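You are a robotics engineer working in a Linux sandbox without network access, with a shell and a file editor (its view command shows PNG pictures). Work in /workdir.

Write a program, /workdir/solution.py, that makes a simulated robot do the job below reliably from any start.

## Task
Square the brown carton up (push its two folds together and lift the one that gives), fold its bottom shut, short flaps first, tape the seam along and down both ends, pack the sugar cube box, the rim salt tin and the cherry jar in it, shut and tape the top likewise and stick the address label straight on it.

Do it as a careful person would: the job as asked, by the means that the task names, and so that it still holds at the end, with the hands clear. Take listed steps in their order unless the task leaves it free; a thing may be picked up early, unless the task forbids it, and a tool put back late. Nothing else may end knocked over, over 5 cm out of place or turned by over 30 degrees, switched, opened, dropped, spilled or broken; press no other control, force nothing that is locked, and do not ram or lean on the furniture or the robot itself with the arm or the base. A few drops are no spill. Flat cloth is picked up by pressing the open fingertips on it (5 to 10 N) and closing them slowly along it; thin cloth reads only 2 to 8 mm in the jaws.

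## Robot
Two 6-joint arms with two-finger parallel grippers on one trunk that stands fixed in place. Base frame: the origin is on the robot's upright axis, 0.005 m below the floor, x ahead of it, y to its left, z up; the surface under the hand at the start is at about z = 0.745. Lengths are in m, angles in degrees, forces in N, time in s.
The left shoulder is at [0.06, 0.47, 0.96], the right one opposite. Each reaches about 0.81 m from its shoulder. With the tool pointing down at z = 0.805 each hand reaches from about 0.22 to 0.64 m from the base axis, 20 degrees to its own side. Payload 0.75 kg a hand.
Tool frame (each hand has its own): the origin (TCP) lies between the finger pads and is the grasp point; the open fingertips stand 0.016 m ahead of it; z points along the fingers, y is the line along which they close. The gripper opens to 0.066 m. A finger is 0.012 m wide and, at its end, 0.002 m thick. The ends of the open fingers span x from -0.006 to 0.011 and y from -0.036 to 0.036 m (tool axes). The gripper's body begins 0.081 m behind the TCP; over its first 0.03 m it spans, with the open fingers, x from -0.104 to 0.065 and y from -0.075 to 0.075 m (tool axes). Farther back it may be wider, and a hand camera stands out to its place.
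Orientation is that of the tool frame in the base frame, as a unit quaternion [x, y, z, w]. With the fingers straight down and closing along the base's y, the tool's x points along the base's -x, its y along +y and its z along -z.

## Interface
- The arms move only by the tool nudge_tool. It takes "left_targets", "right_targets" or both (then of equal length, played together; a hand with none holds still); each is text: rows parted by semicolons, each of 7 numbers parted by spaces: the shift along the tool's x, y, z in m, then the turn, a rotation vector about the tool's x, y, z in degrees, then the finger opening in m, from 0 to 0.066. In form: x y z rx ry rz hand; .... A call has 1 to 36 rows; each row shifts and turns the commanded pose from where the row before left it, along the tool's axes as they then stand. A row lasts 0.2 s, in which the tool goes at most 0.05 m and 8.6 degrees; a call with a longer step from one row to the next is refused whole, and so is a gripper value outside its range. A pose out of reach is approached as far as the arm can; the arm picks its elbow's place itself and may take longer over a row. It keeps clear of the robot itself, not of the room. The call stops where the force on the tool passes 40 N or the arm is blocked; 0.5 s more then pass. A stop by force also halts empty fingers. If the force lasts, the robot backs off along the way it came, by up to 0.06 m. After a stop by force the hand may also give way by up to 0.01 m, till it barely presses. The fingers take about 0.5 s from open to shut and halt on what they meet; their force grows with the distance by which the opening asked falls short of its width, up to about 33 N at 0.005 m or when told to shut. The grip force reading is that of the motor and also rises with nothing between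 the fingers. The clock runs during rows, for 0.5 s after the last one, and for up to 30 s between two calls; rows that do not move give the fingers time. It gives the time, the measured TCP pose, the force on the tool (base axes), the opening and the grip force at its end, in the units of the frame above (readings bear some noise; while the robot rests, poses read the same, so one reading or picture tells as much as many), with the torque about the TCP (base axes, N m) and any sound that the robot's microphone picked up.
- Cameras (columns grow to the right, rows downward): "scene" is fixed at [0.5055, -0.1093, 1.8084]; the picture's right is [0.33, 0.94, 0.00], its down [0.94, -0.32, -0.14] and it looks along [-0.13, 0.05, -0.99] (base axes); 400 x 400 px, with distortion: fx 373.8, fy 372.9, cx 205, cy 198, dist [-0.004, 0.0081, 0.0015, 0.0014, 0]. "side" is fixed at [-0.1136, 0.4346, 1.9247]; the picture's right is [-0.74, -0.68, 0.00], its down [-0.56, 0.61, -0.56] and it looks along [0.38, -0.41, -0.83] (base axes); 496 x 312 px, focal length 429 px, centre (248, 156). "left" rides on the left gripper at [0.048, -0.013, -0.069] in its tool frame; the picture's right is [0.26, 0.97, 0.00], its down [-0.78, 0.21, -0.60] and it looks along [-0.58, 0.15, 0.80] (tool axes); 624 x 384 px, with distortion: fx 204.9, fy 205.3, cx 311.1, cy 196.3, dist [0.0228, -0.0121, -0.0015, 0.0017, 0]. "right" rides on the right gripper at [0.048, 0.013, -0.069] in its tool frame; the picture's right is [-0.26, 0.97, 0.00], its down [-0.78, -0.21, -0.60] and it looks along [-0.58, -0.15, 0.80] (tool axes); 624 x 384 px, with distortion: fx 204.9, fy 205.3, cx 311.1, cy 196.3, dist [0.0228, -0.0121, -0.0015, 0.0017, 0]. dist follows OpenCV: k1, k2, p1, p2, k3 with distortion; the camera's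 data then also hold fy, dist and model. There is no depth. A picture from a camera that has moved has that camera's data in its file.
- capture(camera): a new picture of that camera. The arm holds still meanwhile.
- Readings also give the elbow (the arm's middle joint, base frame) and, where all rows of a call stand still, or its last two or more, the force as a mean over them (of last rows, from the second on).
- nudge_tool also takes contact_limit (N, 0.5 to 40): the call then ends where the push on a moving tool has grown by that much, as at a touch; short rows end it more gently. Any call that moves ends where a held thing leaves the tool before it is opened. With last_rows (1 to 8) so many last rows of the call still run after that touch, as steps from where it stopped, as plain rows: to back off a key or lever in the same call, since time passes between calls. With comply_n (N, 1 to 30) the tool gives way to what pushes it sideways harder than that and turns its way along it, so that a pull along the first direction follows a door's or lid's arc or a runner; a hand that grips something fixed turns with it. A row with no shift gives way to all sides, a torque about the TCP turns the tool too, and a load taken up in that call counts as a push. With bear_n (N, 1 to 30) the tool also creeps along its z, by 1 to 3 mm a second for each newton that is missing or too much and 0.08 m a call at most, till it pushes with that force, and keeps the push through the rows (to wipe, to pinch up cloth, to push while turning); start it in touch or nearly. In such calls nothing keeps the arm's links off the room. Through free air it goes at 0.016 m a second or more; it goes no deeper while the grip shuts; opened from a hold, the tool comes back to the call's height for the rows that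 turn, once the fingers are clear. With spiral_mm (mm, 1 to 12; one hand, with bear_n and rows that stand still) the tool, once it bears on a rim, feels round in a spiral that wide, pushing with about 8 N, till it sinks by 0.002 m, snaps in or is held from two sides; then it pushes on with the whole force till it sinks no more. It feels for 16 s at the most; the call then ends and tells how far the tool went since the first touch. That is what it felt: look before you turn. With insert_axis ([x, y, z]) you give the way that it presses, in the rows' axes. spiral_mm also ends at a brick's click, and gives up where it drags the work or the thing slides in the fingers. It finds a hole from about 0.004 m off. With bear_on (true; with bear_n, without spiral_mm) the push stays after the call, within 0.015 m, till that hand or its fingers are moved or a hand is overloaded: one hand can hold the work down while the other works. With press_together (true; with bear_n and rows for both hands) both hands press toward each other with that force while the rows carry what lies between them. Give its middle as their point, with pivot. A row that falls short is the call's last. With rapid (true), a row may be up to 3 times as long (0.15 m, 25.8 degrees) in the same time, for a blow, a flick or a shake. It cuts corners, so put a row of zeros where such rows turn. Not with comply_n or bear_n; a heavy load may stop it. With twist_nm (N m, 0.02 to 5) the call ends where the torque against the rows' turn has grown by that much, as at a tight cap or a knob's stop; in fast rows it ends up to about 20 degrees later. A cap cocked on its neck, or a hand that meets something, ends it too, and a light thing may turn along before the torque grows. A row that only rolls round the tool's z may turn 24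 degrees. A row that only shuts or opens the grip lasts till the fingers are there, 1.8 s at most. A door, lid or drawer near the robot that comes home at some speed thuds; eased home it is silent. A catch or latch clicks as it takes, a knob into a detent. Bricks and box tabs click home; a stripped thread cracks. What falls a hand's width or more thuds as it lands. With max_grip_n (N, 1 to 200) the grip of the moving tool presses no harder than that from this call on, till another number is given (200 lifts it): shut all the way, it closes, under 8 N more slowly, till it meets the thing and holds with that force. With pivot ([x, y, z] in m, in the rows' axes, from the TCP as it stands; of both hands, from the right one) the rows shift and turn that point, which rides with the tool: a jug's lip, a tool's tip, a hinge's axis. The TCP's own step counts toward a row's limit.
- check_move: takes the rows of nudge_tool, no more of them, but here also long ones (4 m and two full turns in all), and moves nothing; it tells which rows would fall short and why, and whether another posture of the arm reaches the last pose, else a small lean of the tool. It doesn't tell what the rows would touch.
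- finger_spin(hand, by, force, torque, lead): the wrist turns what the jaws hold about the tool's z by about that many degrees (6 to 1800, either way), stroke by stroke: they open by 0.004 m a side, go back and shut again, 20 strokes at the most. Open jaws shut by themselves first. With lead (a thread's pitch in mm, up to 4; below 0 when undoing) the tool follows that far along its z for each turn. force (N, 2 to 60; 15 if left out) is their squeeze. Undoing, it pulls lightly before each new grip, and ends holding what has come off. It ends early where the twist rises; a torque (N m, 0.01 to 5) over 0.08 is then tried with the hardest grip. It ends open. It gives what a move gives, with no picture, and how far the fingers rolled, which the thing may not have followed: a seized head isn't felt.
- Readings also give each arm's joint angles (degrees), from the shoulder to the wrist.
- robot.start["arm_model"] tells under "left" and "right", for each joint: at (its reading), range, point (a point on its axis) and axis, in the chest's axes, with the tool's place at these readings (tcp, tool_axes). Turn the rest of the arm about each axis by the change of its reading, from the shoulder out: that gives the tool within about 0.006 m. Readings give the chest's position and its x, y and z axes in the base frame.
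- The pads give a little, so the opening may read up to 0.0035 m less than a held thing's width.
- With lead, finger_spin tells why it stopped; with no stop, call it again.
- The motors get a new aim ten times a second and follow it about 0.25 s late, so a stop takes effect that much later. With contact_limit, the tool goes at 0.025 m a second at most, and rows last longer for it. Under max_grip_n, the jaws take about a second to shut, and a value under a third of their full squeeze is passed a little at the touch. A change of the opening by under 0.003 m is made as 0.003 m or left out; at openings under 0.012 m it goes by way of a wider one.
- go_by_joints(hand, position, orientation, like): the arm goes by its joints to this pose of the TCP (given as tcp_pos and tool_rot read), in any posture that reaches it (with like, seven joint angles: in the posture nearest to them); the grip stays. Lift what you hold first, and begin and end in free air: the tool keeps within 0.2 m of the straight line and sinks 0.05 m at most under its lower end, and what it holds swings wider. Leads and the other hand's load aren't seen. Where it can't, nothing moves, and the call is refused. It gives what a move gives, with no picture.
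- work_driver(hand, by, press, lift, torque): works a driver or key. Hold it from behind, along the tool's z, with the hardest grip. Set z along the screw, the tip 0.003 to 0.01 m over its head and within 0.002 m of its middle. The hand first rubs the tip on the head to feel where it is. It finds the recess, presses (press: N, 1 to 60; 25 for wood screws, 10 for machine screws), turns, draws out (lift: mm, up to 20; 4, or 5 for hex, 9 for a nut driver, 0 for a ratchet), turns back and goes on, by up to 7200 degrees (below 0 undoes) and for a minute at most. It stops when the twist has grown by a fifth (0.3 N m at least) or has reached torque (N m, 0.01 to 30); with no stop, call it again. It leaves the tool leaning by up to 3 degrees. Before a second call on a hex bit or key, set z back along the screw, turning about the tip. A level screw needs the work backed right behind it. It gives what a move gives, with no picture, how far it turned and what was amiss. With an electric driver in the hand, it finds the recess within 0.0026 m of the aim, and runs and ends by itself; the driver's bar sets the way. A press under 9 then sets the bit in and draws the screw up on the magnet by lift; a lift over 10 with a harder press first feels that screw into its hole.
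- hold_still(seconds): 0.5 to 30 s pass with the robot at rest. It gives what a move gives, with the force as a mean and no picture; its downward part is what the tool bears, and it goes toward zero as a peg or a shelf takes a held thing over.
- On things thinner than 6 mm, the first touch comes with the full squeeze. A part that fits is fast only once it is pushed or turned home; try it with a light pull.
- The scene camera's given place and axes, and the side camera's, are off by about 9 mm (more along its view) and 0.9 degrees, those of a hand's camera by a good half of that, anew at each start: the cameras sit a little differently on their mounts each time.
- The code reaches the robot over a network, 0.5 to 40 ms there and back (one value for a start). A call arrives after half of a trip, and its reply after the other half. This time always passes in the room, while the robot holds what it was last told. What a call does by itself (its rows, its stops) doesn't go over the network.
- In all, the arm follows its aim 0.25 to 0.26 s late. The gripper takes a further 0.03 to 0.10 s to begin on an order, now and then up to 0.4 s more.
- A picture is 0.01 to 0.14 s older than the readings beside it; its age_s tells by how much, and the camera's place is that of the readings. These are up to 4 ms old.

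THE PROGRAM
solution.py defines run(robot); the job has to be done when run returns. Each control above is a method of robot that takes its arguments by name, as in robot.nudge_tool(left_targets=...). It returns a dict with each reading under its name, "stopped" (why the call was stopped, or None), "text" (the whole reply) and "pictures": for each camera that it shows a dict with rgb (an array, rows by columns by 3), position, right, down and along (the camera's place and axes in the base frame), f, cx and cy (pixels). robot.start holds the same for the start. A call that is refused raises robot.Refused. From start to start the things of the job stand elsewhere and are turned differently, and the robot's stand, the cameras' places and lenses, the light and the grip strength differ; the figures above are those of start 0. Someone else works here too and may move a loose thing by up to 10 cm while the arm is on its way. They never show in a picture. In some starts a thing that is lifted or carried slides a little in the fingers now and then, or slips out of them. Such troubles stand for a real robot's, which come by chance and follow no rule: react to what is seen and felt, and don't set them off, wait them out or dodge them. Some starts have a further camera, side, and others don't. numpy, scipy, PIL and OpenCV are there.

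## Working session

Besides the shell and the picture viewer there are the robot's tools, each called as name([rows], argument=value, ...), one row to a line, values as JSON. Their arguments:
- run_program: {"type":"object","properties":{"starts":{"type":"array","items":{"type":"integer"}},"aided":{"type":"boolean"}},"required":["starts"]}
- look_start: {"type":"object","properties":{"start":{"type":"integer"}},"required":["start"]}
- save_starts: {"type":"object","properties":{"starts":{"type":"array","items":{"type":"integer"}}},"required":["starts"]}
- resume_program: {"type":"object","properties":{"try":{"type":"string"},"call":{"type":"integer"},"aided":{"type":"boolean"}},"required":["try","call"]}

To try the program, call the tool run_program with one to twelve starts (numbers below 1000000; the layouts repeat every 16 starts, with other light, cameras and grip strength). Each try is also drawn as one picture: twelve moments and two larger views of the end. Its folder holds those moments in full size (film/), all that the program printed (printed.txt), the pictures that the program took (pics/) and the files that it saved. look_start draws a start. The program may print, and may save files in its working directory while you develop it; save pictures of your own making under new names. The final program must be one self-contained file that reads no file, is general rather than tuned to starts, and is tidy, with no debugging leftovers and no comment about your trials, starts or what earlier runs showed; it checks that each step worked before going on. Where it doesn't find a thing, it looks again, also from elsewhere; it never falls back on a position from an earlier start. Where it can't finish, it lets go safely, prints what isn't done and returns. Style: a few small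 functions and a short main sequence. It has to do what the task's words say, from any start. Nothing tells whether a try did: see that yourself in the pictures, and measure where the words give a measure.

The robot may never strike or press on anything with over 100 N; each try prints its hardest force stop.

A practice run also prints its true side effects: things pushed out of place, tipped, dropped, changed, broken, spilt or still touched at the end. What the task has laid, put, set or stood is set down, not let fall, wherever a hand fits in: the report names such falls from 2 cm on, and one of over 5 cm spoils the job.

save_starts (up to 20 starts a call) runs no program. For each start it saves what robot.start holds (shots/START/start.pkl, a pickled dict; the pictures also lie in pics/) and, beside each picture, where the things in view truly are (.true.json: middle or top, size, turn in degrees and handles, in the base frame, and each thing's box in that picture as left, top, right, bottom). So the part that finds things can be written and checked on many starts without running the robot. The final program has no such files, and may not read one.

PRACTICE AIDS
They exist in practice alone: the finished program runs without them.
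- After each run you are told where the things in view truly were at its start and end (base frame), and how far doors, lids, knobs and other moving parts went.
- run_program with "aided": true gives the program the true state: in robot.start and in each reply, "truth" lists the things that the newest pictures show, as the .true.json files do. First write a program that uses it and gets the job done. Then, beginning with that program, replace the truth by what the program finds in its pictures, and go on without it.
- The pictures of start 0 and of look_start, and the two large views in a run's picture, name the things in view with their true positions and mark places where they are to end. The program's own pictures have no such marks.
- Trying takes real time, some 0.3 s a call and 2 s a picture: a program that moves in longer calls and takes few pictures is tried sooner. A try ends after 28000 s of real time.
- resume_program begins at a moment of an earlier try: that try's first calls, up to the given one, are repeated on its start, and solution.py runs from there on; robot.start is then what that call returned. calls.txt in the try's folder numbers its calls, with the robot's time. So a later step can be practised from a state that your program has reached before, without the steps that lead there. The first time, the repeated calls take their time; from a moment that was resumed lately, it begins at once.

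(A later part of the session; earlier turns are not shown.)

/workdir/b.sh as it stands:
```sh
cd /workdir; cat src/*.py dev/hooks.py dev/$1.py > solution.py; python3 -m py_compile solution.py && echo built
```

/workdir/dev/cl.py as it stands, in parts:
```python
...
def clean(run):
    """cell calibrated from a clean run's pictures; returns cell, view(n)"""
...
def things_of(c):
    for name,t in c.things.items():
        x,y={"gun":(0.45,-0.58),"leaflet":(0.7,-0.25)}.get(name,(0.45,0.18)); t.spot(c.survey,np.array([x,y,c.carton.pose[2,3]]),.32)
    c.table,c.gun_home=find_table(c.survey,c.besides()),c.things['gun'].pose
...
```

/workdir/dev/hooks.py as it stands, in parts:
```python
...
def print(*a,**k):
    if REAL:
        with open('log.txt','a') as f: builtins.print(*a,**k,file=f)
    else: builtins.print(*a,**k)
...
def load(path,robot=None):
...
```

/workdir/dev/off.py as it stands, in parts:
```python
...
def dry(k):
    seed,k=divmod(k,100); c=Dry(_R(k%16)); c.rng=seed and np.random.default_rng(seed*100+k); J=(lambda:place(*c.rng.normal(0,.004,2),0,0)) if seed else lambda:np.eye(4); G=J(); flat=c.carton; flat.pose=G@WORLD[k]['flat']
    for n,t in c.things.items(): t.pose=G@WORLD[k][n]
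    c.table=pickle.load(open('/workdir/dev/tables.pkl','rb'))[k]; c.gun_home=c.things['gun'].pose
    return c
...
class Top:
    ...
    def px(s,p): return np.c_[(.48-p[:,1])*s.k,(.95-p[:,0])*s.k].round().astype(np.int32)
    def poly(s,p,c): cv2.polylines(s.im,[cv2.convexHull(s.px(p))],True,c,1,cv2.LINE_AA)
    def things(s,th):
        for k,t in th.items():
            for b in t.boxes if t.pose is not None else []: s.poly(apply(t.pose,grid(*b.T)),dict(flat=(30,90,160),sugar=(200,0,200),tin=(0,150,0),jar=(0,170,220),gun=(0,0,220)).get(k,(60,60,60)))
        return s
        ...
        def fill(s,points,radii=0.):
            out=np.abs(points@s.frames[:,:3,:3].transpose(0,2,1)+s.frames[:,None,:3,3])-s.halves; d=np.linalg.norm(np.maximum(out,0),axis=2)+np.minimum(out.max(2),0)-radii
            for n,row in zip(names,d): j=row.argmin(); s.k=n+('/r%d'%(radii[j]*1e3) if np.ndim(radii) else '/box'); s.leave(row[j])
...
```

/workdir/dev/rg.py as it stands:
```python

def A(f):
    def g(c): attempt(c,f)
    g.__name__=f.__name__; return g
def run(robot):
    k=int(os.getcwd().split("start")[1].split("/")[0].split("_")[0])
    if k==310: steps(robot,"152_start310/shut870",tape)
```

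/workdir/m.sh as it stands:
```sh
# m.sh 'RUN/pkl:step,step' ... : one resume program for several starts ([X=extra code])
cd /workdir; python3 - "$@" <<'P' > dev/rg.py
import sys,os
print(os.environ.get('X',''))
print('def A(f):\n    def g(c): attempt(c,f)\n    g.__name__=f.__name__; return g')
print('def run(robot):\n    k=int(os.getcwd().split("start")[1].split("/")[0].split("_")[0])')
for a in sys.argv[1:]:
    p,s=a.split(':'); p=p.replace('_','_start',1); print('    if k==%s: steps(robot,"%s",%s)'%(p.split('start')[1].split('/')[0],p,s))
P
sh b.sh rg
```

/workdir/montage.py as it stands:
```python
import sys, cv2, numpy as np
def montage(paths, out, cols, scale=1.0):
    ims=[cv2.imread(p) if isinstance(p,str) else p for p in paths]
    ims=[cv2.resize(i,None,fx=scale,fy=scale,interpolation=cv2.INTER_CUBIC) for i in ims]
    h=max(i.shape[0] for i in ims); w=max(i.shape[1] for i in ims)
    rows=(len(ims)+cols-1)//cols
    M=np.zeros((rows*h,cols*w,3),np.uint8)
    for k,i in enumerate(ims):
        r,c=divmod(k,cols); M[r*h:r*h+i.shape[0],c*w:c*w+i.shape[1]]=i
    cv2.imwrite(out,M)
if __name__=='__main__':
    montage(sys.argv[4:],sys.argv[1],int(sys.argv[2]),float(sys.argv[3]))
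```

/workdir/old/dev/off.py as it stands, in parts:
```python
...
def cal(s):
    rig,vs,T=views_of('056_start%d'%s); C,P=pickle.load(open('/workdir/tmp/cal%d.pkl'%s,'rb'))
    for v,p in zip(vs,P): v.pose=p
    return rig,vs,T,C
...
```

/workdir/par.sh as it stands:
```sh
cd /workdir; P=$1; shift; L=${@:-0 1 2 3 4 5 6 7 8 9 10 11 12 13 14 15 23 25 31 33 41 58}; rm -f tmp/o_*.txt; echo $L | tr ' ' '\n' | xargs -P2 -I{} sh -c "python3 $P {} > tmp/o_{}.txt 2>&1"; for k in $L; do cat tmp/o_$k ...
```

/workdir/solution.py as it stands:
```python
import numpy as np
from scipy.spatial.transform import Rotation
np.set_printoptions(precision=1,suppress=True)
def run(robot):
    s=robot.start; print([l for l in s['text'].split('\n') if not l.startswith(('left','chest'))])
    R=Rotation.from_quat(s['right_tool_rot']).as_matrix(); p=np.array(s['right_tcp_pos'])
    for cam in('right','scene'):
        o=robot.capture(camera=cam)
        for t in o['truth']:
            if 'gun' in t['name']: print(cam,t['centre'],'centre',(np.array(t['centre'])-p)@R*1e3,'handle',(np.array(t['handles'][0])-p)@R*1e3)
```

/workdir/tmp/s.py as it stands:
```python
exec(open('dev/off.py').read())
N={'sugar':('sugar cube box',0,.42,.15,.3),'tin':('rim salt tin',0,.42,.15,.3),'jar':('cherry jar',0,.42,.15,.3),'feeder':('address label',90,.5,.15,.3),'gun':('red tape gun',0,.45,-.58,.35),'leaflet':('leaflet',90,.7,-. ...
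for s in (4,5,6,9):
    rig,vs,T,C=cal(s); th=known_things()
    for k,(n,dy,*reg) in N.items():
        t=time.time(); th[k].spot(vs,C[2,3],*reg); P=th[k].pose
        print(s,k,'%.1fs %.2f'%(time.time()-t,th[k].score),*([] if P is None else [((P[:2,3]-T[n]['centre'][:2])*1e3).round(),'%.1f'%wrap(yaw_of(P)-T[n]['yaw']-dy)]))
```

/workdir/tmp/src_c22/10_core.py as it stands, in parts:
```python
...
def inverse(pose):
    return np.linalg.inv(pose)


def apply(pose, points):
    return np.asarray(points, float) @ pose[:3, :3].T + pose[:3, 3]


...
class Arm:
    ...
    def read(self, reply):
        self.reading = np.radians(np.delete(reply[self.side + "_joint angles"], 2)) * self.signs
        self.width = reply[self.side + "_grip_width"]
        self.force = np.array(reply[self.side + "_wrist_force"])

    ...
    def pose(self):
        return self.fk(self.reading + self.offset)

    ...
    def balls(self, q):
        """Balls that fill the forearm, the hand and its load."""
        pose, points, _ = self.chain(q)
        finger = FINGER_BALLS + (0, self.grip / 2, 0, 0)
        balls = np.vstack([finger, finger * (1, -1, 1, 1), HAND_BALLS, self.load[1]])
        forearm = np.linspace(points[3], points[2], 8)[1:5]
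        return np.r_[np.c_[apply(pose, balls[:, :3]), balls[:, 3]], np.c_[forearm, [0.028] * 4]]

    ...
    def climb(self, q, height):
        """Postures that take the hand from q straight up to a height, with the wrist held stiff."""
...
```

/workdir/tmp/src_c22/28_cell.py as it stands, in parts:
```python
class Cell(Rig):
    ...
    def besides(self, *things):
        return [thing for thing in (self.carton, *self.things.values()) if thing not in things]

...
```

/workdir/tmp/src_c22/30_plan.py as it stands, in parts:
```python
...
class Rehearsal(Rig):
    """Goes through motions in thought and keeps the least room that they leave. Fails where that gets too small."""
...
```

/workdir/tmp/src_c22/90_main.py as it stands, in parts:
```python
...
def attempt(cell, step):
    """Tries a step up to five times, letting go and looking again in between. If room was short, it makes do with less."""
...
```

View /workdir/tmp/a.png

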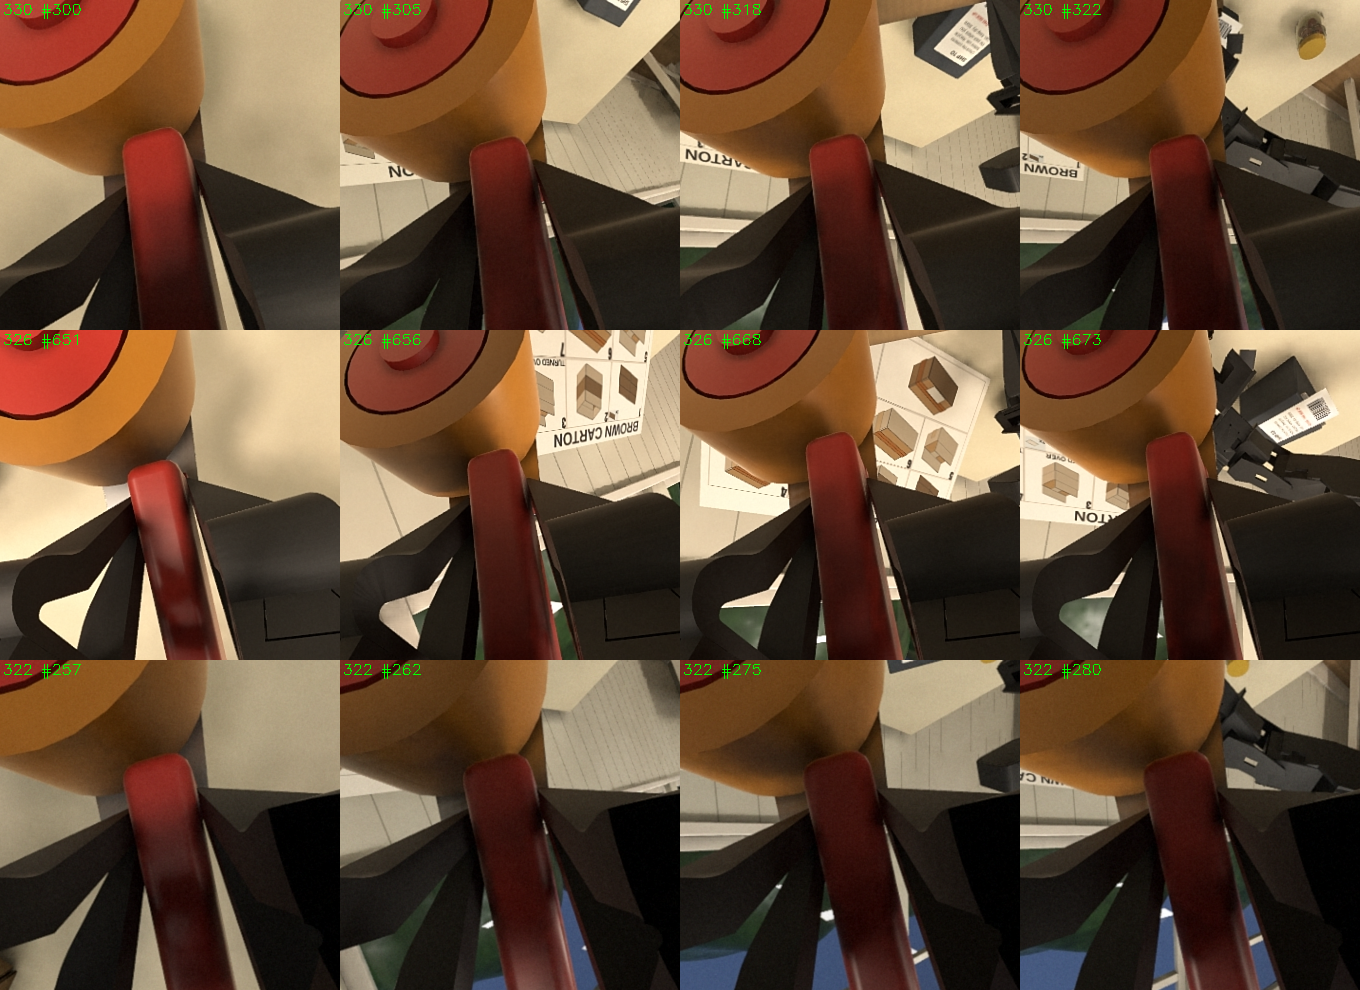

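resume_program(try="158_start330", call=290, aided=true)

```text
start 330: the program ran to its end; ended at 548 s after 2 calls; force stops 0; side effects: gift gun is still touched; picture: runs/159_start330/film.png
truly, at the start (base frame, m): brown carton middle [0.347, -0.19, 0.74], turned -73.0 degrees; sugar cube box middle [0.305, 0.133, 0.755], turned -98.0 degrees; brown carton inside top [0.299, -0.205, 0.827], turned -73.0 degrees; rim salt tin middle [0.331, 0.02, 0.755], turned -123.0 degrees; cherry jar middle [0.392, 0.211, 0.768], turned -133.0 degrees; address label middle [0.485, 0.03, 0.814], turned -85.0 degrees; label feeder middle [0.511, 0.032, 0.776], turned -85.0 degrees; brown carton back top flap middle [0.491, -0.323, 0.75], turned to 0.0 degrees (shut 90.0, open 0.0); brown carton back wall middle [0.397, -0.353, 0.75], turned to 178.0 degrees (shut 90.0, open 0.0); brown carton front top flap middle [0.441, -0.161, 0.74], turned to 0.0 degrees (shut 90.0, open 0.0); brown carton left top flap middle [0.427, -0.129, 0.747], turned to 0.0 degrees (shut 90.0, open 0.0); brown carton left wall middle [0.336, -0.157, 0.747], turned to 2.0 degrees (shut 90.0, open 0.0); brown carton back bottom flap middle [0.303, -0.382, 0.75], turned to 0.0 degrees (shut 90.0, open 0.0); brown carton front bottom flap middle [0.252, -0.22, 0.74], turned to 0.0 degrees (shut 90.0, open 0.0); brown carton left bottom flap middle [0.245, -0.185, 0.747], turned to 0.0 degrees (shut 90.0, open 0.0); leaflet middle [0.79, -0.325, 0.871], turned -83.0 degrees
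truly, at the end (base frame, m): brown carton middle [0.333, -0.248, 0.88], turned -44.0 degrees; sugar cube box middle [0.305, 0.133, 0.755], turned -98.0 degrees; brown carton inside top [0.394, -0.186, 0.93], turned -44.0 degrees; rim salt tin middle [0.331, 0.02, 0.755], turned -123.0 degrees; cherry jar middle [0.392, 0.211, 0.768], turned -133.0 degrees; address label middle [0.485, 0.03, 0.814], turned -85.0 degrees; red tape gun middle [0.496, -0.631, 1.165], turned -1.0 degrees; brown carton back bottom flap middle [0.42, -0.15, 0.935], turned to 90.3 degrees (shut 90.0, open 0.0); brown carton left bottom flap middle [0.336, -0.127, 0.932], turned to 90.0 degrees (shut 90.0, open 0.0); brown carton back wall middle [0.45, -0.119, 0.88], turned to 87.9 degrees (shut 90.0, open 0.0); brown carton left wall middle [0.304, -0.098, 0.88], turned to 92.1 degrees (shut 90.0, open 0.0); brown carton front bottom flap middle [0.363, -0.217, 0.935], turned to 90.2 degrees (shut 90.0, open 0.0); brown carton right bottom flap middle [0.447, -0.239, 0.932], turned to 90.0 degrees (shut 90.0, open 0.0); brown carton back top flap middle [0.449, -0.119, 0.781], turned to 0.9 degrees (shut 90.0, open 0.0); brown carton right wall middle [0.479, -0.268, 0.88], turned to 92.1 degrees (shut 90.0, open 0.0); brown carton left top flap middle [0.304, -0.098, 0.785], turned to 0.0 degrees (shut 90.0, open 0.0)
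truly, parts that move: brown carton back top flap turns from 90 (shut) to 0 (open) degrees: 0 at the start, -0.1 to 1.3 on the way, 0.9 at the end; brown carton back wall turns from 90 (shut) to 0 (open) degrees: 178 at the start, 45 to 178 on the way, 87.9 at the end; brown carton front top flap turns from 90 (shut) to 0 (open) degrees: 0 at the start, 0 to 2.3 on the way, 1 at the end; brown carton left top flap turns from 90 (shut) to 0 (open) degrees: 0 at the start, 0 to 0 on the way, 0 at the end; brown carton left wall turns from 90 (shut) to 0 (open) degrees: 2 at the start, 2 to 135 on the way, 92.1 at the end; brown carton back bottom flap turns from 90 (shut) to 0 (open) degrees: 0 at the start, 0 to 90.3 on the way, 90.3 at the end; brown carton front bottom flap turns from 90 (shut) to 0 (open) degrees: 0 at the start, -0.3 to 90.3 on the way, 90.2 at the end; brown carton left bottom flap turns from 90 (shut) to 0 (open) degrees: 0 at the start, 0 to 104.3 on the way, 90 at the end
['time_s: 548.4', 'right_tcp_pos: [0.4446, -0.6518, 1.1518]', 'right_tool_rot: [0.775, 0.014, 0.599, 0.201]', 'right_wrist_force: [13.7, -9.0, 0.4]', 'right_ft_torque: [-0.08, 0.26, 0.35]', 'right_grip_width: 0.0218', 'right_gripper_force: 20.2', 'right_joint angles: [-31.8, -22.4, 0.0, 125.5, 95.1, 14.0, 62.3]', 'right_elbow: [0.0098, -0.4392, 1.2599]', "right joints allow a turn about the tool's z of: [110.0, -240.0]"]
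right [0.496, -0.631, 1.165] centre [ 32.1 -26.   39.2] handle [-22.5  -3.6 -35.4]
scene [0.496, -0.631, 1.165] centre [ 32.1 -26.   39.2] handle [-22.5  -3.6 -35.4]
```

```bash
cd /workdir && cat > tmp/mk.py <<'E'
exec(open('dev/cl.py').read())
run=sys.argv[1]; c,view=clean(run); things_of(c); c.survey=None
print([np.degrees(a.offset) for a in c.arms],fmt(c.things['gun']),c.carton.pose[2,3], apply(inverse(GUN_GRASP),[(0,0,.029),(-.096,-.019,.029)])*1e3)
_P(open('runs/%s/cal.pkl'%run,'wb')).dump((290,['scene','left','right'],c))
E
python3 tmp/mk.py 158_start330; grep -h " gun " runs/15[2-7]_start310/log.txt | grep hits | cut -c1-120 | head -70; grep -n '"gun"' -A12 src/22_things.py | head -50
```

```text
#309 gun  hits 56 believed [ 5. -0. 20.] -16.0 true [ 6. -3. 25.] in -0.6 out -16.2 w 21.9
#316 gun  hits 55 believed [ 4. -0. 20.] -16.1 true [-2. -1. 21.] in -1.1 out -16.3 w 21.9
#333 gun  hits 51 believed [ 6. -0. 21.] -13.3 true [-0. -0. 24.] in -1.3 out -13.6 w 21.9
#340 gun  hits 50 believed [ 6. -0. 23.] -10.9 true [-0. -1. 26.] in -1.3 out -11.8 w 21.9
#435 gun  hits 57 believed [ 3. -0. 20.] -16.1 true [ 4. -4. 25.] in -1.1 out -16.3 w 21.9
#442 gun  hits 57 believed [ 3. -0. 20.] -16.2 true [-3. -2. 22.] in -0.9 out -16.4 w 21.9
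#459 gun  hits 54 believed [ 5. -0. 20.] -14.8 true [-2. -0. 22.] in -1.0 out -15.7 w 21.9
#466 gun  hits 53 believed [ 5. -0. 22.] -12.3 true [-2. -1. 25.] in -0.8 out -12.9 w 21.9
#882 gun  hits 48 believed [ 6. -0. 26.] -13.5 true [ 7. -3. 31.] in -0.8 out -13.1 w 21.9
#888 gun  hits 46 believed [ 8. -0. 25.] -13.4 true [ 2. -2. 25.] in -1.3 out -13.8 w 21.9
#905 gun  hits 43 believed [10. -0. 27.] -10.2 true [ 3. -0. 28.] in -1.3 out -10.8 w 21.9
#912 gun  hits 42 believed [ 9. -0. 29.] -6.9 true [ 3. -0. 30.] in -0.9 out -8.0 w 21.9
#1163 gun  hits 49 believed [ 5. -0. 25.] -13.9 true [ 7. -3. 29.] in -0.8 out -13.8 w 21.9
#1169 gun  hits 49 believed [ 5. -0. 25.] -13.8 true [-2. -2. 26.] in -1.3 out -14.5 w 21.9
#1186 gun  hits 45 believed [ 7. -0. 27.] -10.3 true [ 0. -1. 28.] in -1.4 out -11.1 w 21.9
#1193 gun  hits 44 believed [ 6. -0. 29.] -6.4 true [-1. -0. 31.] in -0.6 out -7.3 w 21.9
#1288 gun  hits 42 believed [11. -0. 27.] -12.4 true [13. -2. 32.] in -0.4 out -12.6 w 21.9
#1294 gun  hits 42 believed [11. -0. 27.] -12.6 true [ 5. -1. 27.] in -1.3 out -13.1 w 21.9
#1311 gun  hits 21 believed [-11.  -0.  35.] -3.4 true [ 1. 12. 32.] in 10.5 out -8.3 w 25.4
#882 gun  hits 48 believed [ 6. -0. 26.] -13.6 true [ 8. -4. 31.] in -0.9 out -13.4 w 21.9
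#888 gun  hits 45 believed [ 9. -0. 25.] -13.4 true [ 3. -2. 26.] in -1.4 out -13.8 w 21.9
#947 gun  hits 21 believed [-7. -0. 35.] -8.4 true [ 4. 12. 29.] in 9.7 out -10.2 w 25.2
#958 gun  hits 29 believed [ 6. -0. 48.] 21.1 true [-3.  1. 58.] in -0.8 out 25.3 w 21.6
#882 gun  hits 48 believed [ 6. -0. 26.] -13.5 true [ 8. -3. 30.] in -0.9 out -13.5 w 21.9
#888 gun  hits 48 believed [ 6. -0. 26.] -13.5 true [-1. -2. 25.] in -1.0 out -14.5 w 21.9
#929 gun  hits 44 believed [13. -0. 23.] -13.4 true [ 6. -0. 25.] in -1.1 out -14.1 w 21.9
#951 gun  hits 43 believed [13. -0. 25.] -11.1 true [ 6.  0. 29.] in -0.6 out -11.8 w 21.9
#884 gun  hits 51 believed [ 3. -0. 26.] -13.6 true [ 4. -3. 31.] in -0.6 out -13.8 w 21.9
#934 gun  hits 60 believed [ 2. -0. 24.] -16.9 true [ 4. -3. 29.] in -0.4 out -17.2 w 21.9
#984 gun  hits 76 believed [-0. -0. 22.] -20.6 true [ 1. -3. 27.] in -0.9 out -20.5 w 21.8
#1034 gun  hits 62 believed [ 4. -0. 22.] -17.7 true [ 5. -3. 27.] in -0.7 out -17.6 w 21.9
#882 gun  hits 53 believed [ 4. -0. 26.] -14.8 true [ 5. -2. 30.] in -0.6 out -15.1 w 21.9
#888 gun  hits 53 believed [ 4. -0. 26.] -14.8 true [-3. -2. 26.] in -0.9 out -15.8 w 21.9
#905 gun  hits 49 believed [ 6. -0. 27.] -11.7 true [ 0.  0. 28.] in -0.9 out -12.7 w 21.9
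#912 gun  hits 48 believed [ 6. -0. 29.] -8.7 true [-2. -1. 32.] in -1.3 out -9.3 w 21.9
#882 gun  hits 54 believed [ 4. -0. 25.] -15.3 true [ 6. -3. 30.] in -1.1 out -15.4 w 21.9
#888 gun  hits 54 believed [ 4. -0. 24.] -15.3 true [-3. -1. 26.] in -1.2 out -15.8 w 21.9
#905 gun  hits 49 believed [ 6. -0. 26.] -12.1 true [ 0. -0. 27.] in -1.5 out -12.9 w 21.9
#912 gun  hits 48 believed [ 6. -0. 28.] -8.8 true [-0. -1. 31.] in -1.2 out -9.5 w 21.9
143:        "gun": tape_gun(),
144-        "leaflet": Thing("leaflet", [(apply(board, drawings), apply(board @ shift(*off), drawings), WARM, 0.3)
145-                                     for off in ((-0.045, 0.04), (0.045, -0.045), (0.05, 0.03), (-0.05, -0.035))],
146-                         [[(-0.0965 + 0.0235 * i, -0.21, 0), (0.0965, 0.21, 0.0442 * (i + 1))] for i in range(6)], 0.02,
147-                         range(-40, 41, 8))}
148-    things["flat"].corners, things["flat"].shear = FLAT, 0 * FLAT
149-    return thingsTraceback (most recent call last):
  File "/workdir/tmp/mk.py", line 2, in <module>
    run=sys.argv[1]; c,view=clean(run); things_of(c); c.survey=None
                            ~~~~~^^^^^
  File "<string>", line 6, in clean
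  File "<string>", line 8, in __init__
FileNotFoundError: [Errno 2] No such file or directory: '/workdir/shots/330/start.pkl'
```

save_starts(starts=[330])

```text
shots/330: start.pkl, pics/000_scene.true.json, pics/000_right.true.json, pics/000_left.true.json, pics/000_side.true.json
```

```bash
cd /workdir && python3 tmp/mk.py 158_start330; grep -n 'def tape_gun' -A28 src/22_things.py
```

```text
  spot carton 0.79 (0.356 -0.198 18);  spot box 0.88 (0.300 0.135 -98);  spot tin 0.72 (0.325 0.021 0);  spot jar 0.79 (0.385 0.210 0);  spot feeder 0.83 (0.480 0.032 6);  spot gun 0.85 (0.495 -0.628 -4);  spot leaflet 0.80 (0.795 -0.331 10);[array([-1.142, -0.152,  0.465,  3.549,  0.489,  1.029]), array([ 0.164, -0.853,  0.219,  0.16 ,  1.644, -2.933])] gun(0.495 -0.628 -4) 0.7435494389397994 [[ 35.187 -19.     22.847]
 [-44.401   0.    -30.836]]
90:def tape_gun():
91-    """The tape gun as it lies on its plate, stands on the rim of its roll, and lies on its hub."""
92-    def stripe(points, inner, outer):
93-        return [np.r_[points - y * Y, points + y * Y] for y in (inner, outer)]
94-
95-    tip = shift(0.033, -0.019, 0.055) @ turn(Y, -22) @ turn(X, -90) @ shift(-0.033, -0.008, -0.029)
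96-    core, hub, roll, beyond = (ring(radius, 0.054, 0.036, 0.008) for radius in (0.018, 0.033, 0.042, 0.075))
97-    handle, ridge = line(-0.145, -0.04, -0.019, 0.045), apply(tip, line(-0.13, -0.026, -0.03, 0.029, 14))
98-    rough, sharp = (*stripe(handle, 0, 0.035), RED, 0.35), (*stripe(handle, 0.007, 0.015), None, 0.4)
99-    rim = apply(tip, ring(0.05, 0.029, 0.036, 0.008, 32)[20:30])
100-    bare_hub, bare_roll = hub[10:15] - 0.054 * Y, roll[10:15] - 0.054 * Y
101-    postures = [([(core, beyond, RED, 0.35), rough, (hub, roll, RED - YELLOW, 0.5), sharp],
102-                 [[(-0.154, -0.03, 0), (-0.02, -0.008, 0.045)], [(-0.022, -0.047, 0), (0.088, 0.063, 0.058)],
103-                  [(0.07, -0.063, 0), (0.154, 0.01, 0.058)]]),
104-                ([(*stripe(ridge, 0, 0.045), RED, 0.35), (ridge[:-6:-1], rim[:5], RED - YELLOW, 0.8),
105-                  (*stripe(rim, 0.018, 0.085), YELLOW, 0.5), (*stripe(rim, 0.018, 0.032), None, 0.4),
106-                  (*stripe(ridge, 0.01, 0.024), None, 0.4)],
107-                 [[(-0.155, -0.048, 0), (0.13, 0.01, 0.165)]]),
108-                ([(bare_roll, bare_roll + 0.05 * Y, WARM, 0.9), rough, (bare_hub, bare_roll, RED - YELLOW, 0.5), sharp],
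109-                 [[(-0.154, -0.03, 0), (-0.04, -0.008, 0.045)], [(-0.04, -0.101, 0), (0.154, 0.025, 0.058)]])]
110-    return Tippable(*(Thing("tape gun", marks, boxes, 0.015, range(-90, 91, 8)) for marks, boxes in postures))
111-
112-
113-def known_things():
114-    rows = {0.225: (-0.14, -0.043, 0.055, 0.153), 0.135: (-0.143, -0.045, 0.055), 0.062: (-0.085, 0.103)}
115-    drawings = [(u, v, 0) for v, row in rows.items() for u in row]
116-    board = shift(-0.0965) @ turn(Y, -62) @ turn(Z, -90)
117-    text, seam = line(-0.027, 0.027, 0.0085, 0.034), line(-0.04, 0.04, -0.011, 0.034)
118-    things = {
```

```bash
cd /workdir && X='
def down(c):
    r=c.right; c.note(c.robot.start); gun=c.things["gun"]; r.grip=0; r.restart(); c.left.restart(); c.left.grip=0
    hold_gun(r,inverse(GUN_GRASP)); r.cargo=gun
    r.taken=min(r.postures(gun.pose@GUN_GRASP),key=lambda q:np.abs(q-r.q).sum())
    path=r.climb(r.taken,r.fk(r.taken)[2,3]+0.105); des=r.climb(path[-1],CLEAR)[::-1]
    print(np.degrees(r.q),np.degrees(des[0]),len(des)); c.resync(r); c.swing({r:des[0]}); gun_true(c,"top")
    for i in range(0,len(des),2):
        c.play({r:des[i:i+2]}); P=r.pose@inverse(GUN_GRASP); gun_true(c,"z %.3f pitch %.0f roll %.0f F %.1f"%(r.pose[2,3],np.degrees(np.arcsin(P[2,0])),roll_of(P),c.robot.last["right_gripper_force"]))
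' sh m.sh 158_330/cal:down
```

```text
built
```

resume_program(try="158_start330", call=290, aided=true)

```text
start 330: the program crashed; ended at 548 s after 0 calls; force stops 0; side effects: gift gun is still touched; picture: runs/161_start330/film.png
truly, at the start (base frame, m): brown carton middle [0.347, -0.19, 0.74], turned -73.0 degrees; sugar cube box middle [0.305, 0.133, 0.755], turned -98.0 degrees; brown carton inside top [0.299, -0.205, 0.827], turned -73.0 degrees; rim salt tin middle [0.331, 0.02, 0.755], turned -123.0 degrees; cherry jar middle [0.392, 0.211, 0.768], turned -133.0 degrees; address label middle [0.485, 0.03, 0.814], turned -85.0 degrees; label feeder middle [0.511, 0.032, 0.776], turned -85.0 degrees; brown carton back top flap middle [0.491, -0.323, 0.75], turned to 0.0 degrees (shut 90.0, open 0.0); brown carton back wall middle [0.397, -0.353, 0.75], turned to 178.0 degrees (shut 90.0, open 0.0); brown carton front top flap middle [0.441, -0.161, 0.74], turned to 0.0 degrees (shut 90.0, open 0.0); brown carton left top flap middle [0.427, -0.129, 0.747], turned to 0.0 degrees (shut 90.0, open 0.0); brown carton left wall middle [0.336, -0.157, 0.747], turned to 2.0 degrees (shut 90.0, open 0.0); brown carton back bottom flap middle [0.303, -0.382, 0.75], turned to 0.0 degrees (shut 90.0, open 0.0); brown carton front bottom flap middle [0.252, -0.22, 0.74], turned to 0.0 degrees (shut 90.0, open 0.0); brown carton left bottom flap middle [0.245, -0.185, 0.747], turned to 0.0 degrees (shut 90.0, open 0.0); leaflet middle [0.79, -0.325, 0.871], turned -83.0 degrees
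truly, at the end (base frame, m): brown carton middle [0.333, -0.248, 0.88], turned -44.0 degrees; sugar cube box middle [0.305, 0.133, 0.755], turned -98.0 degrees; brown carton inside top [0.394, -0.186, 0.93], turned -44.0 degrees; rim salt tin middle [0.331, 0.02, 0.755], turned -123.0 degrees; cherry jar middle [0.392, 0.211, 0.768], turned -133.0 degrees; address label middle [0.485, 0.03, 0.814], turned -85.0 degrees; red tape gun middle [0.496, -0.631, 1.165], turned -1.0 degrees; brown carton back bottom flap middle [0.42, -0.15, 0.935], turned to 90.3 degrees (shut 90.0, open 0.0); brown carton left bottom flap middle [0.336, -0.127, 0.932], turned to 90.0 degrees (shut 90.0, open 0.0); brown carton back wall middle [0.45, -0.119, 0.88], turned to 87.9 degrees (shut 90.0, open 0.0); brown carton left wall middle [0.304, -0.098, 0.88], turned to 92.1 degrees (shut 90.0, open 0.0); brown carton front bottom flap middle [0.363, -0.217, 0.935], turned to 90.2 degrees (shut 90.0, open 0.0); brown carton right bottom flap middle [0.447, -0.239, 0.932], turned to 90.0 degrees (shut 90.0, open 0.0); brown carton back top flap middle [0.449, -0.119, 0.781], turned to 0.9 degrees (shut 90.0, open 0.0); brown carton right wall middle [0.479, -0.268, 0.88], turned to 92.1 degrees (shut 90.0, open 0.0); brown carton left top flap middle [0.304, -0.098, 0.785], turned to 0.0 degrees (shut 90.0, open 0.0)
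truly, parts that move: brown carton back top flap turns from 90 (shut) to 0 (open) degrees: 0 at the start, 0 to 0.9 on the way, 0.9 at the end; brown carton back wall turns from 90 (shut) to 0 (open) degrees: 178 at the start, 87.9 to 178 on the way, 87.9 at the end; brown carton front top flap turns from 90 (shut) to 0 (open) degrees: 0 at the start, 0 to 0 on the way, 0 at the end; brown carton left top flap turns from 90 (shut) to 0 (open) degrees: 0 at the start, 0 to 0 on the way, 0 at the end; brown carton left wall turns from 90 (shut) to 0 (open) degrees: 2 at the start, 2 to 92.1 on the way, 92.1 at the end; brown carton back bottom flap turns from 90 (shut) to 0 (open) degrees: 0 at the start, 0 to 90.3 on the way, 90.3 at the end; brown carton front bottom flap turns from 90 (shut) to 0 (open) degrees: 0 at the start, 0 to 90.2 on the way, 90.2 at the end; brown carton left bottom flap turns from 90 (shut) to 0 (open) degrees: 0 at the start, 0 to 90 on the way, 90 at the end
Traceback (most recent call last):
  File "solution.py", line 2200, in run
    if k==330: steps(robot,"158_start330/cal",down)
               ~~~~~^^^^^^^^^^^^^^^^^^^^^^^^^^^^^^^
  File "solution.py", line 2120, in steps
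    cell=begin(robot,path)
  File "solution.py", line 2126, in begin
    if path: return load(path,spy)
                    ~~~~^^^^^^^^^^
  File "solution.py", line 2099, in load
    n,cams,cell=_U(open('/workdir/runs/'+path+'.pkl','rb')).load(); CAMS[:]=cams; cell.robot=robot
                ~~~~~~~~~~~~~~~~~~~~~~~~~~~~~~~~~~~~~~~~~~~~~~~~^^
```

```bash
cd /workdir && cat runs/160_start330/log.txt | cut -c1-200
```

```text
cat: runs/160_start330/log.txt: No such file or directory
```

```bash
cd /workdir && sed -i 's/c.survey=None/c.survey=c.robot=None/' tmp/mk.py && python3 tmp/mk.py 158_start330 >/dev/null
```

```text
(no output)
```

resume_program(try="158_start330", call=290, aided=true)

```text
start 330: the program ran to its end; ended at 555 s after 13 calls; force stops 0; side effects: gift gun is still touched; picture: runs/162_start330/film.png
truly, at the start (base frame, m): brown carton middle [0.347, -0.19, 0.74], turned -73.0 degrees; sugar cube box middle [0.305, 0.133, 0.755], turned -98.0 degrees; brown carton inside top [0.299, -0.205, 0.827], turned -73.0 degrees; rim salt tin middle [0.331, 0.02, 0.755], turned -123.0 degrees; cherry jar middle [0.392, 0.211, 0.768], turned -133.0 degrees; address label middle [0.485, 0.03, 0.814], turned -85.0 degrees; label feeder middle [0.511, 0.032, 0.776], turned -85.0 degrees; brown carton back top flap middle [0.491, -0.323, 0.75], turned to 0.0 degrees (shut 90.0, open 0.0); brown carton back wall middle [0.397, -0.353, 0.75], turned to 178.0 degrees (shut 90.0, open 0.0); brown carton front top flap middle [0.441, -0.161, 0.74], turned to 0.0 degrees (shut 90.0, open 0.0); brown carton left top flap middle [0.427, -0.129, 0.747], turned to 0.0 degrees (shut 90.0, open 0.0); brown carton left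 wall middle [0.336, -0.157, 0.747], turned to 2.0 degrees (shut 90.0, open 0.0); brown carton back bottom flap middle [0.303, -0.382, 0.75], turned to 0.0 degrees (shut 90.0, open 0.0); brown carton front bottom flap middle [0.252, -0.22, 0.74], turned to 0.0 degrees (shut 90.0, open 0.0); brown carton left bottom flap middle [0.245, -0.185, 0.747], turned to 0.0 degrees (shut 90.0, open 0.0); leaflet middle [0.79, -0.325, 0.871], turned -83.0 degrees
truly, at the end (base frame, m): brown carton middle [0.333, -0.248, 0.88], turned -44.0 degrees; sugar cube box middle [0.305, 0.133, 0.755], turned -98.0 degrees; brown carton inside top [0.394, -0.186, 0.93], turned -44.0 degrees; rim salt tin middle [0.331, 0.02, 0.755], turned -123.0 degrees; cherry jar middle [0.392, 0.211, 0.768], turned -133.0 degrees; address label middle [0.485, 0.03, 0.814], turned -85.0 degrees; red tape gun middle [0.502, -0.632, 0.861], turned -5.0 degrees; brown carton back bottom flap middle [0.42, -0.15, 0.935], turned to 90.3 degrees (shut 90.0, open 0.0); brown carton left bottom flap middle [0.336, -0.127, 0.932], turned to 90.0 degrees (shut 90.0, open 0.0); brown carton back wall middle [0.45, -0.119, 0.88], turned to 87.9 degrees (shut 90.0, open 0.0); brown carton left wall middle [0.304, -0.098, 0.88], turned to 92.1 degrees (shut 90.0, open 0.0); brown carton front bottom flap middle [0.363, -0.217, 0.935], turned to 90.2 degrees (shut 90.0, open 0.0); brown carton right bottom flap middle [0.447, -0.239, 0.932], turned to 90.0 degrees (shut 90.0, open 0.0); brown carton back top flap middle [0.449, -0.119, 0.781], turned to 0.9 degrees (shut 90.0, open 0.0); brown carton right wall middle [0.479, -0.268, 0.88], turned to 92.1 degrees (shut 90.0, open 0.0); brown carton left top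 flap middle [0.304, -0.098, 0.785], turned to 0.0 degrees (shut 90.0, open 0.0)
truly, parts that move: brown carton back top flap turns from 90 (shut) to 0 (open) degrees: 0 at the start, 0 to 0.9 on the way, 0.9 at the end; brown carton back wall turns from 90 (shut) to 0 (open) degrees: 178 at the start, 87.9 to 178 on the way, 87.9 at the end; brown carton front top flap turns from 90 (shut) to 0 (open) degrees: 0 at the start, 0 to 0 on the way, 0 at the end; brown carton left top flap turns from 90 (shut) to 0 (open) degrees: 0 at the start, 0 to 0 on the way, 0 at the end; brown carton left wall turns from 90 (shut) to 0 (open) degrees: 2 at the start, 2 to 92.1 on the way, 92.1 at the end; brown carton back bottom flap turns from 90 (shut) to 0 (open) degrees: 0 at the start, 0 to 90.3 on the way, 90.3 at the end; brown carton front bottom flap turns from 90 (shut) to 0 (open) degrees: 0 at the start, 0 to 90.2 on the way, 90.2 at the end; brown carton left bottom flap turns from 90 (shut) to 0 (open) degrees: 0 at the start, 0 to 90 on the way, 90 at the end
```

```bash
cd /workdir && cat runs/$(ls runs | tail -1)/log.txt | cut -c1-200
```

```text
[-31.936 -23.153 125.919  96.76   16.044  57.967] [-30.642 -24.65  127.341 102.491  14.86   54.544] 10
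#293 gun top hits 0 believed [ 0. -0. 29.] -0.0 true [ 7. -0.  5.] in -0.1 out -20.4 w 21.8
#295 gun z 1.150 pitch 42 roll -27 F 20.3 hits 0 believed [ 0. -0. 29.] -0.0 true [ 7. -1.  5.] in 0.1 out -20.9 w 21.8
#297 gun z 1.082 pitch 34 roll -20 F 20.4 hits 0 believed [ 0. -0. 29.] -0.0 true [ 7. -1.  6.] in -0.0 out -20.5 w 21.8
#299 gun z 1.012 pitch 26 roll -15 F 20.2 hits 0 believed [ 0. -0. 29.] -0.0 true [ 7. -2.  6.] in 0.2 out -20.7 w 21.8
#301 gun z 0.943 pitch 18 roll -10 F 19.9 hits 0 believed [ 0. -0. 29.] -0.0 true [ 8. -3.  7.] in -0.0 out -20.4 w 21.8
#303 gun z 0.874 pitch 10 roll -5 F 20.4 hits 0 believed [ 0. -0. 29.] -0.0 true [ 8. -3.  7.] in 0.2 out -20.8 w 21.8
SAVED down303 @ 303 t 555 real 25
```

```bash
cd /workdir && sed -n 628,635p runs/158_start326/calls.txt | tr '\n' ';'; python3 - <<'E'
s=open('dev/rg.py').read()
s=s.replace("range(0,len(des),2)","[0]").replace("des[i:i+2]","des")
open('dev/rg.py','w').write(s)
E
sh b.sh rg
```

```text
628 1289.2 s nudge_tool;629 1290.2 s nudge_tool;630 1292.1 s nudge_tool;631 1293.2 s nudge_tool;632 1300.8 s nudge_tool;633 1303.0 s nudge_tool;634 1303.7 s go_by_joints;635 1304.4 s go_by_joints;built
```

resume_program(try="158_start330", call=290, aided=true)

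```text
start 330: the program ran to its end; ended at 553 s after 5 calls; force stops 0; side effects: gift gun is still touched; picture: runs/163_start330/film.png
truly, at the start (base frame, m): brown carton middle [0.347, -0.19, 0.74], turned -73.0 degrees; sugar cube box middle [0.305, 0.133, 0.755], turned -98.0 degrees; brown carton inside top [0.299, -0.205, 0.827], turned -73.0 degrees; rim salt tin middle [0.331, 0.02, 0.755], turned -123.0 degrees; cherry jar middle [0.392, 0.211, 0.768], turned -133.0 degrees; address label middle [0.485, 0.03, 0.814], turned -85.0 degrees; label feeder middle [0.511, 0.032, 0.776], turned -85.0 degrees; brown carton back top flap middle [0.491, -0.323, 0.75], turned to 0.0 degrees (shut 90.0, open 0.0); brown carton back wall middle [0.397, -0.353, 0.75], turned to 178.0 degrees (shut 90.0, open 0.0); brown carton front top flap middle [0.441, -0.161, 0.74], turned to 0.0 degrees (shut 90.0, open 0.0); brown carton left top flap middle [0.427, -0.129, 0.747], turned to 0.0 degrees (shut 90.0, open 0.0); brown carton left wall middle [0.336, -0.157, 0.747], turned to 2.0 degrees (shut 90.0, open 0.0); brown carton back bottom flap middle [0.303, -0.382, 0.75], turned to 0.0 degrees (shut 90.0, open 0.0); brown carton front bottom flap middle [0.252, -0.22, 0.74], turned to 0.0 degrees (shut 90.0, open 0.0); brown carton left bottom flap middle [0.245, -0.185, 0.747], turned to 0.0 degrees (shut 90.0, open 0.0); leaflet middle [0.79, -0.325, 0.871], turned -83.0 degrees
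truly, at the end (base frame, m): brown carton middle [0.333, -0.248, 0.88], turned -44.0 degrees; sugar cube box middle [0.305, 0.133, 0.755], turned -98.0 degrees; brown carton inside top [0.394, -0.186, 0.93], turned -44.0 degrees; rim salt tin middle [0.331, 0.02, 0.755], turned -123.0 degrees; cherry jar middle [0.392, 0.211, 0.768], turned -133.0 degrees; address label middle [0.485, 0.03, 0.814], turned -85.0 degrees; red tape gun middle [0.5, -0.631, 0.858], turned -5.0 degrees; brown carton back bottom flap middle [0.42, -0.15, 0.935], turned to 90.3 degrees (shut 90.0, open 0.0); brown carton left bottom flap middle [0.336, -0.127, 0.932], turned to 90.0 degrees (shut 90.0, open 0.0); brown carton back wall middle [0.45, -0.119, 0.88], turned to 87.9 degrees (shut 90.0, open 0.0); brown carton left wall middle [0.304, -0.098, 0.88], turned to 92.1 degrees (shut 90.0, open 0.0); brown carton front bottom flap middle [0.363, -0.217, 0.935], turned to 90.2 degrees (shut 90.0, open 0.0); brown carton right bottom flap middle [0.447, -0.239, 0.932], turned to 90.0 degrees (shut 90.0, open 0.0); brown carton back top flap middle [0.449, -0.119, 0.781], turned to 0.9 degrees (shut 90.0, open 0.0); brown carton right wall middle [0.479, -0.268, 0.88], turned to 92.1 degrees (shut 90.0, open 0.0); brown carton left top flap middle [0.304, -0.098, 0.785], turned to 0.0 degrees (shut 90.0, open 0.0)
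truly, parts that move: brown carton back top flap turns from 90 (shut) to 0 (open) degrees: 0 at the start, 0 to 0.9 on the way, 0.9 at the end; brown carton back wall turns from 90 (shut) to 0 (open) degrees: 178 at the start, 87.9 to 178 on the way, 87.9 at the end; brown carton front top flap turns from 90 (shut) to 0 (open) degrees: 0 at the start, 0 to 0 on the way, 0 at the end; brown carton left top flap turns from 90 (shut) to 0 (open) degrees: 0 at the start, 0 to 0 on the way, 0 at the end; brown carton left wall turns from 90 (shut) to 0 (open) degrees: 2 at the start, 2 to 92.1 on the way, 92.1 at the end; brown carton back bottom flap turns from 90 (shut) to 0 (open) degrees: 0 at the start, 0 to 90.3 on the way, 90.3 at the end; brown carton front bottom flap turns from 90 (shut) to 0 (open) degrees: 0 at the start, 0 to 90.2 on the way, 90.2 at the end; brown carton left bottom flap turns from 90 (shut) to 0 (open) degrees: 0 at the start, 0 to 90 on the way, 90 at the end
```

```bash
cd /workdir && cat runs/$(ls runs | tail -1)/log.txt | cut -c1-300
```

```text
[-31.636 -23.253 125.719  95.26   15.644  59.367] [-30.642 -24.65  127.341 102.491  14.86   54.544] 10
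#293 gun top hits 0 believed [ 0. -0. 29.] -0.0 true [ 3. -0.  6.] in 0.0 out -20.6 w 21.8
#295 gun z 0.872 pitch 10 roll -5 F 20.2 hits 0 believed [ 0. -0. 29.] -0.0 true [ 4. -3.  7.] in -0.2 out -21.1 w 21.8
SAVED down295 @ 295 t 553 real 21
```

```bash
cd /workdir && cat > tmp/cy.py <<'E'
exec(open('dev/off.py').read())
import io
_d=Rig.descend; REC=[]
def descend(s,goals,height=CLEAR):
    r=s.right
    if isinstance(s,Dry) and r in goals and r.load[0]>.3:
        c=copy.copy(s); c.arms=c.left,c.right=[copy.copy(a) for a in s.arms]; c.things={n:t.at(t.pose) for n,t in s.things.items()}; c.carton=s.carton.at(s.carton.pose); c.robot=None; c.cameras=None
        REC.append((k,c,goals[r]))
    _d(s,goals,height)
Rig.descend=descend
k=int(sys.argv[1]); c=dry(k)
with contextlib.redirect_stdout(io.StringIO()):
    for _,*fs in JOB:
        for f in fs: attempt(c,f)
pickle.dump(REC,open('tmp/cy_%d.pkl'%k,'wb')); print(k,len(REC),end='; ')
E
sh par.sh tmp/cy.py 2 3 4 5 7 8 9 11 12 25 33 41
```

```text
2 4; 3 4; 4 4; 5 4; 7 4; 8 4; 9 4; 11 4; 12 4; 25 4; 33 4; 41 4; 
```

```bash
cd /workdir && cat > tmp/cz.py <<'E'
exec(open('dev/off.py').read())
REC=sum((pickle.load(open('tmp/cy_%d.pkl'%k,'rb')) for k in (2,3,4,5,7,8,9,11,12,25,33,41)),[])
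def path_of(r,q,h):
    up=r.climb(r.q,h); dn=r.climb(q,h)[::-1]; n=1+int(np.abs(dn[0]-up[-1]).max()/np.radians(6))
    return up+list(np.linspace(up[-1],dn[0],n+1))+dn
def stats(c,P):
    r=c.right; gun=c.things['gun']; z0=gun.pose[2,3]; B=np.vstack([r.balls(q) for q in P]); L=c.left.balls(c.left.q)
    re=Rehearsal(c,c.besides(gun),-1); re.room=1; re.fill(B[:,:3],B[:,3])
    arms=np.min(np.linalg.norm(L[:,None,:3]-B[:,:3],axis=2)-L[:,3:]-B[:,3])
    G=np.array([apply(r.fk(q),r.load[1][0,:3]) for q in P]); ins=np.array([cv2.pointPolygonTest(c.table,(x,y),True) for x,y,_ in G])
    return G,ins,'%3d %3d %3d len %2d top %2d in %3d'%(re.room*1e3,arms*1e3,(B[:,2]-B[:,3]-z0).min()*1e3,100*np.linalg.norm(np.diff(G,axis=0),axis=1).sum(),100*(G[:,2].max()-z0),ins.min()*100)
if __name__=='__main__':
    ims=[]
    for i,(k,c,q) in enumerate(REC):
        r=c.right; out=[]; t=Top(200,'%d.%d'%(k,i%4)).things(dict(c.things,flat=c.carton)); t.poly(np.c_[c.table[:,0],0*c.table[:,0,0]],(0,0,0))
        for h,col in((CLEAR,(255,0,0)),(0,(0,160,0))):
            G,ins,s=stats(c,path_of(r,q,h)); out.append(s); cv2.polylines(t.im,[t.px(G)],False,col,1,cv2.LINE_AA)
        if i<24: print(k,i%4,'flip'*(q[4]*r.q[4]<0),' | '.join(out))
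        ims.append(t.im)
    cv2.imwrite('tmp/a.png',np.vstack([np.hstack(ims[i:i+4]) for i in range(0,12,4)]))
E
python3 tmp/cz.py
```

```text
Traceback (most recent call last):
  File "/workdir/tmp/cz.py", line 18, in <module>
    if i<24: print(k,i%4,'flip'*(q[4]*r.q[4]<0),' | '.join(out))
                         ~~~~~~^^~~~~~~~~~~~~~~
TypeError: can't multiply sequence by non-int of type 'numpy.bool'
```

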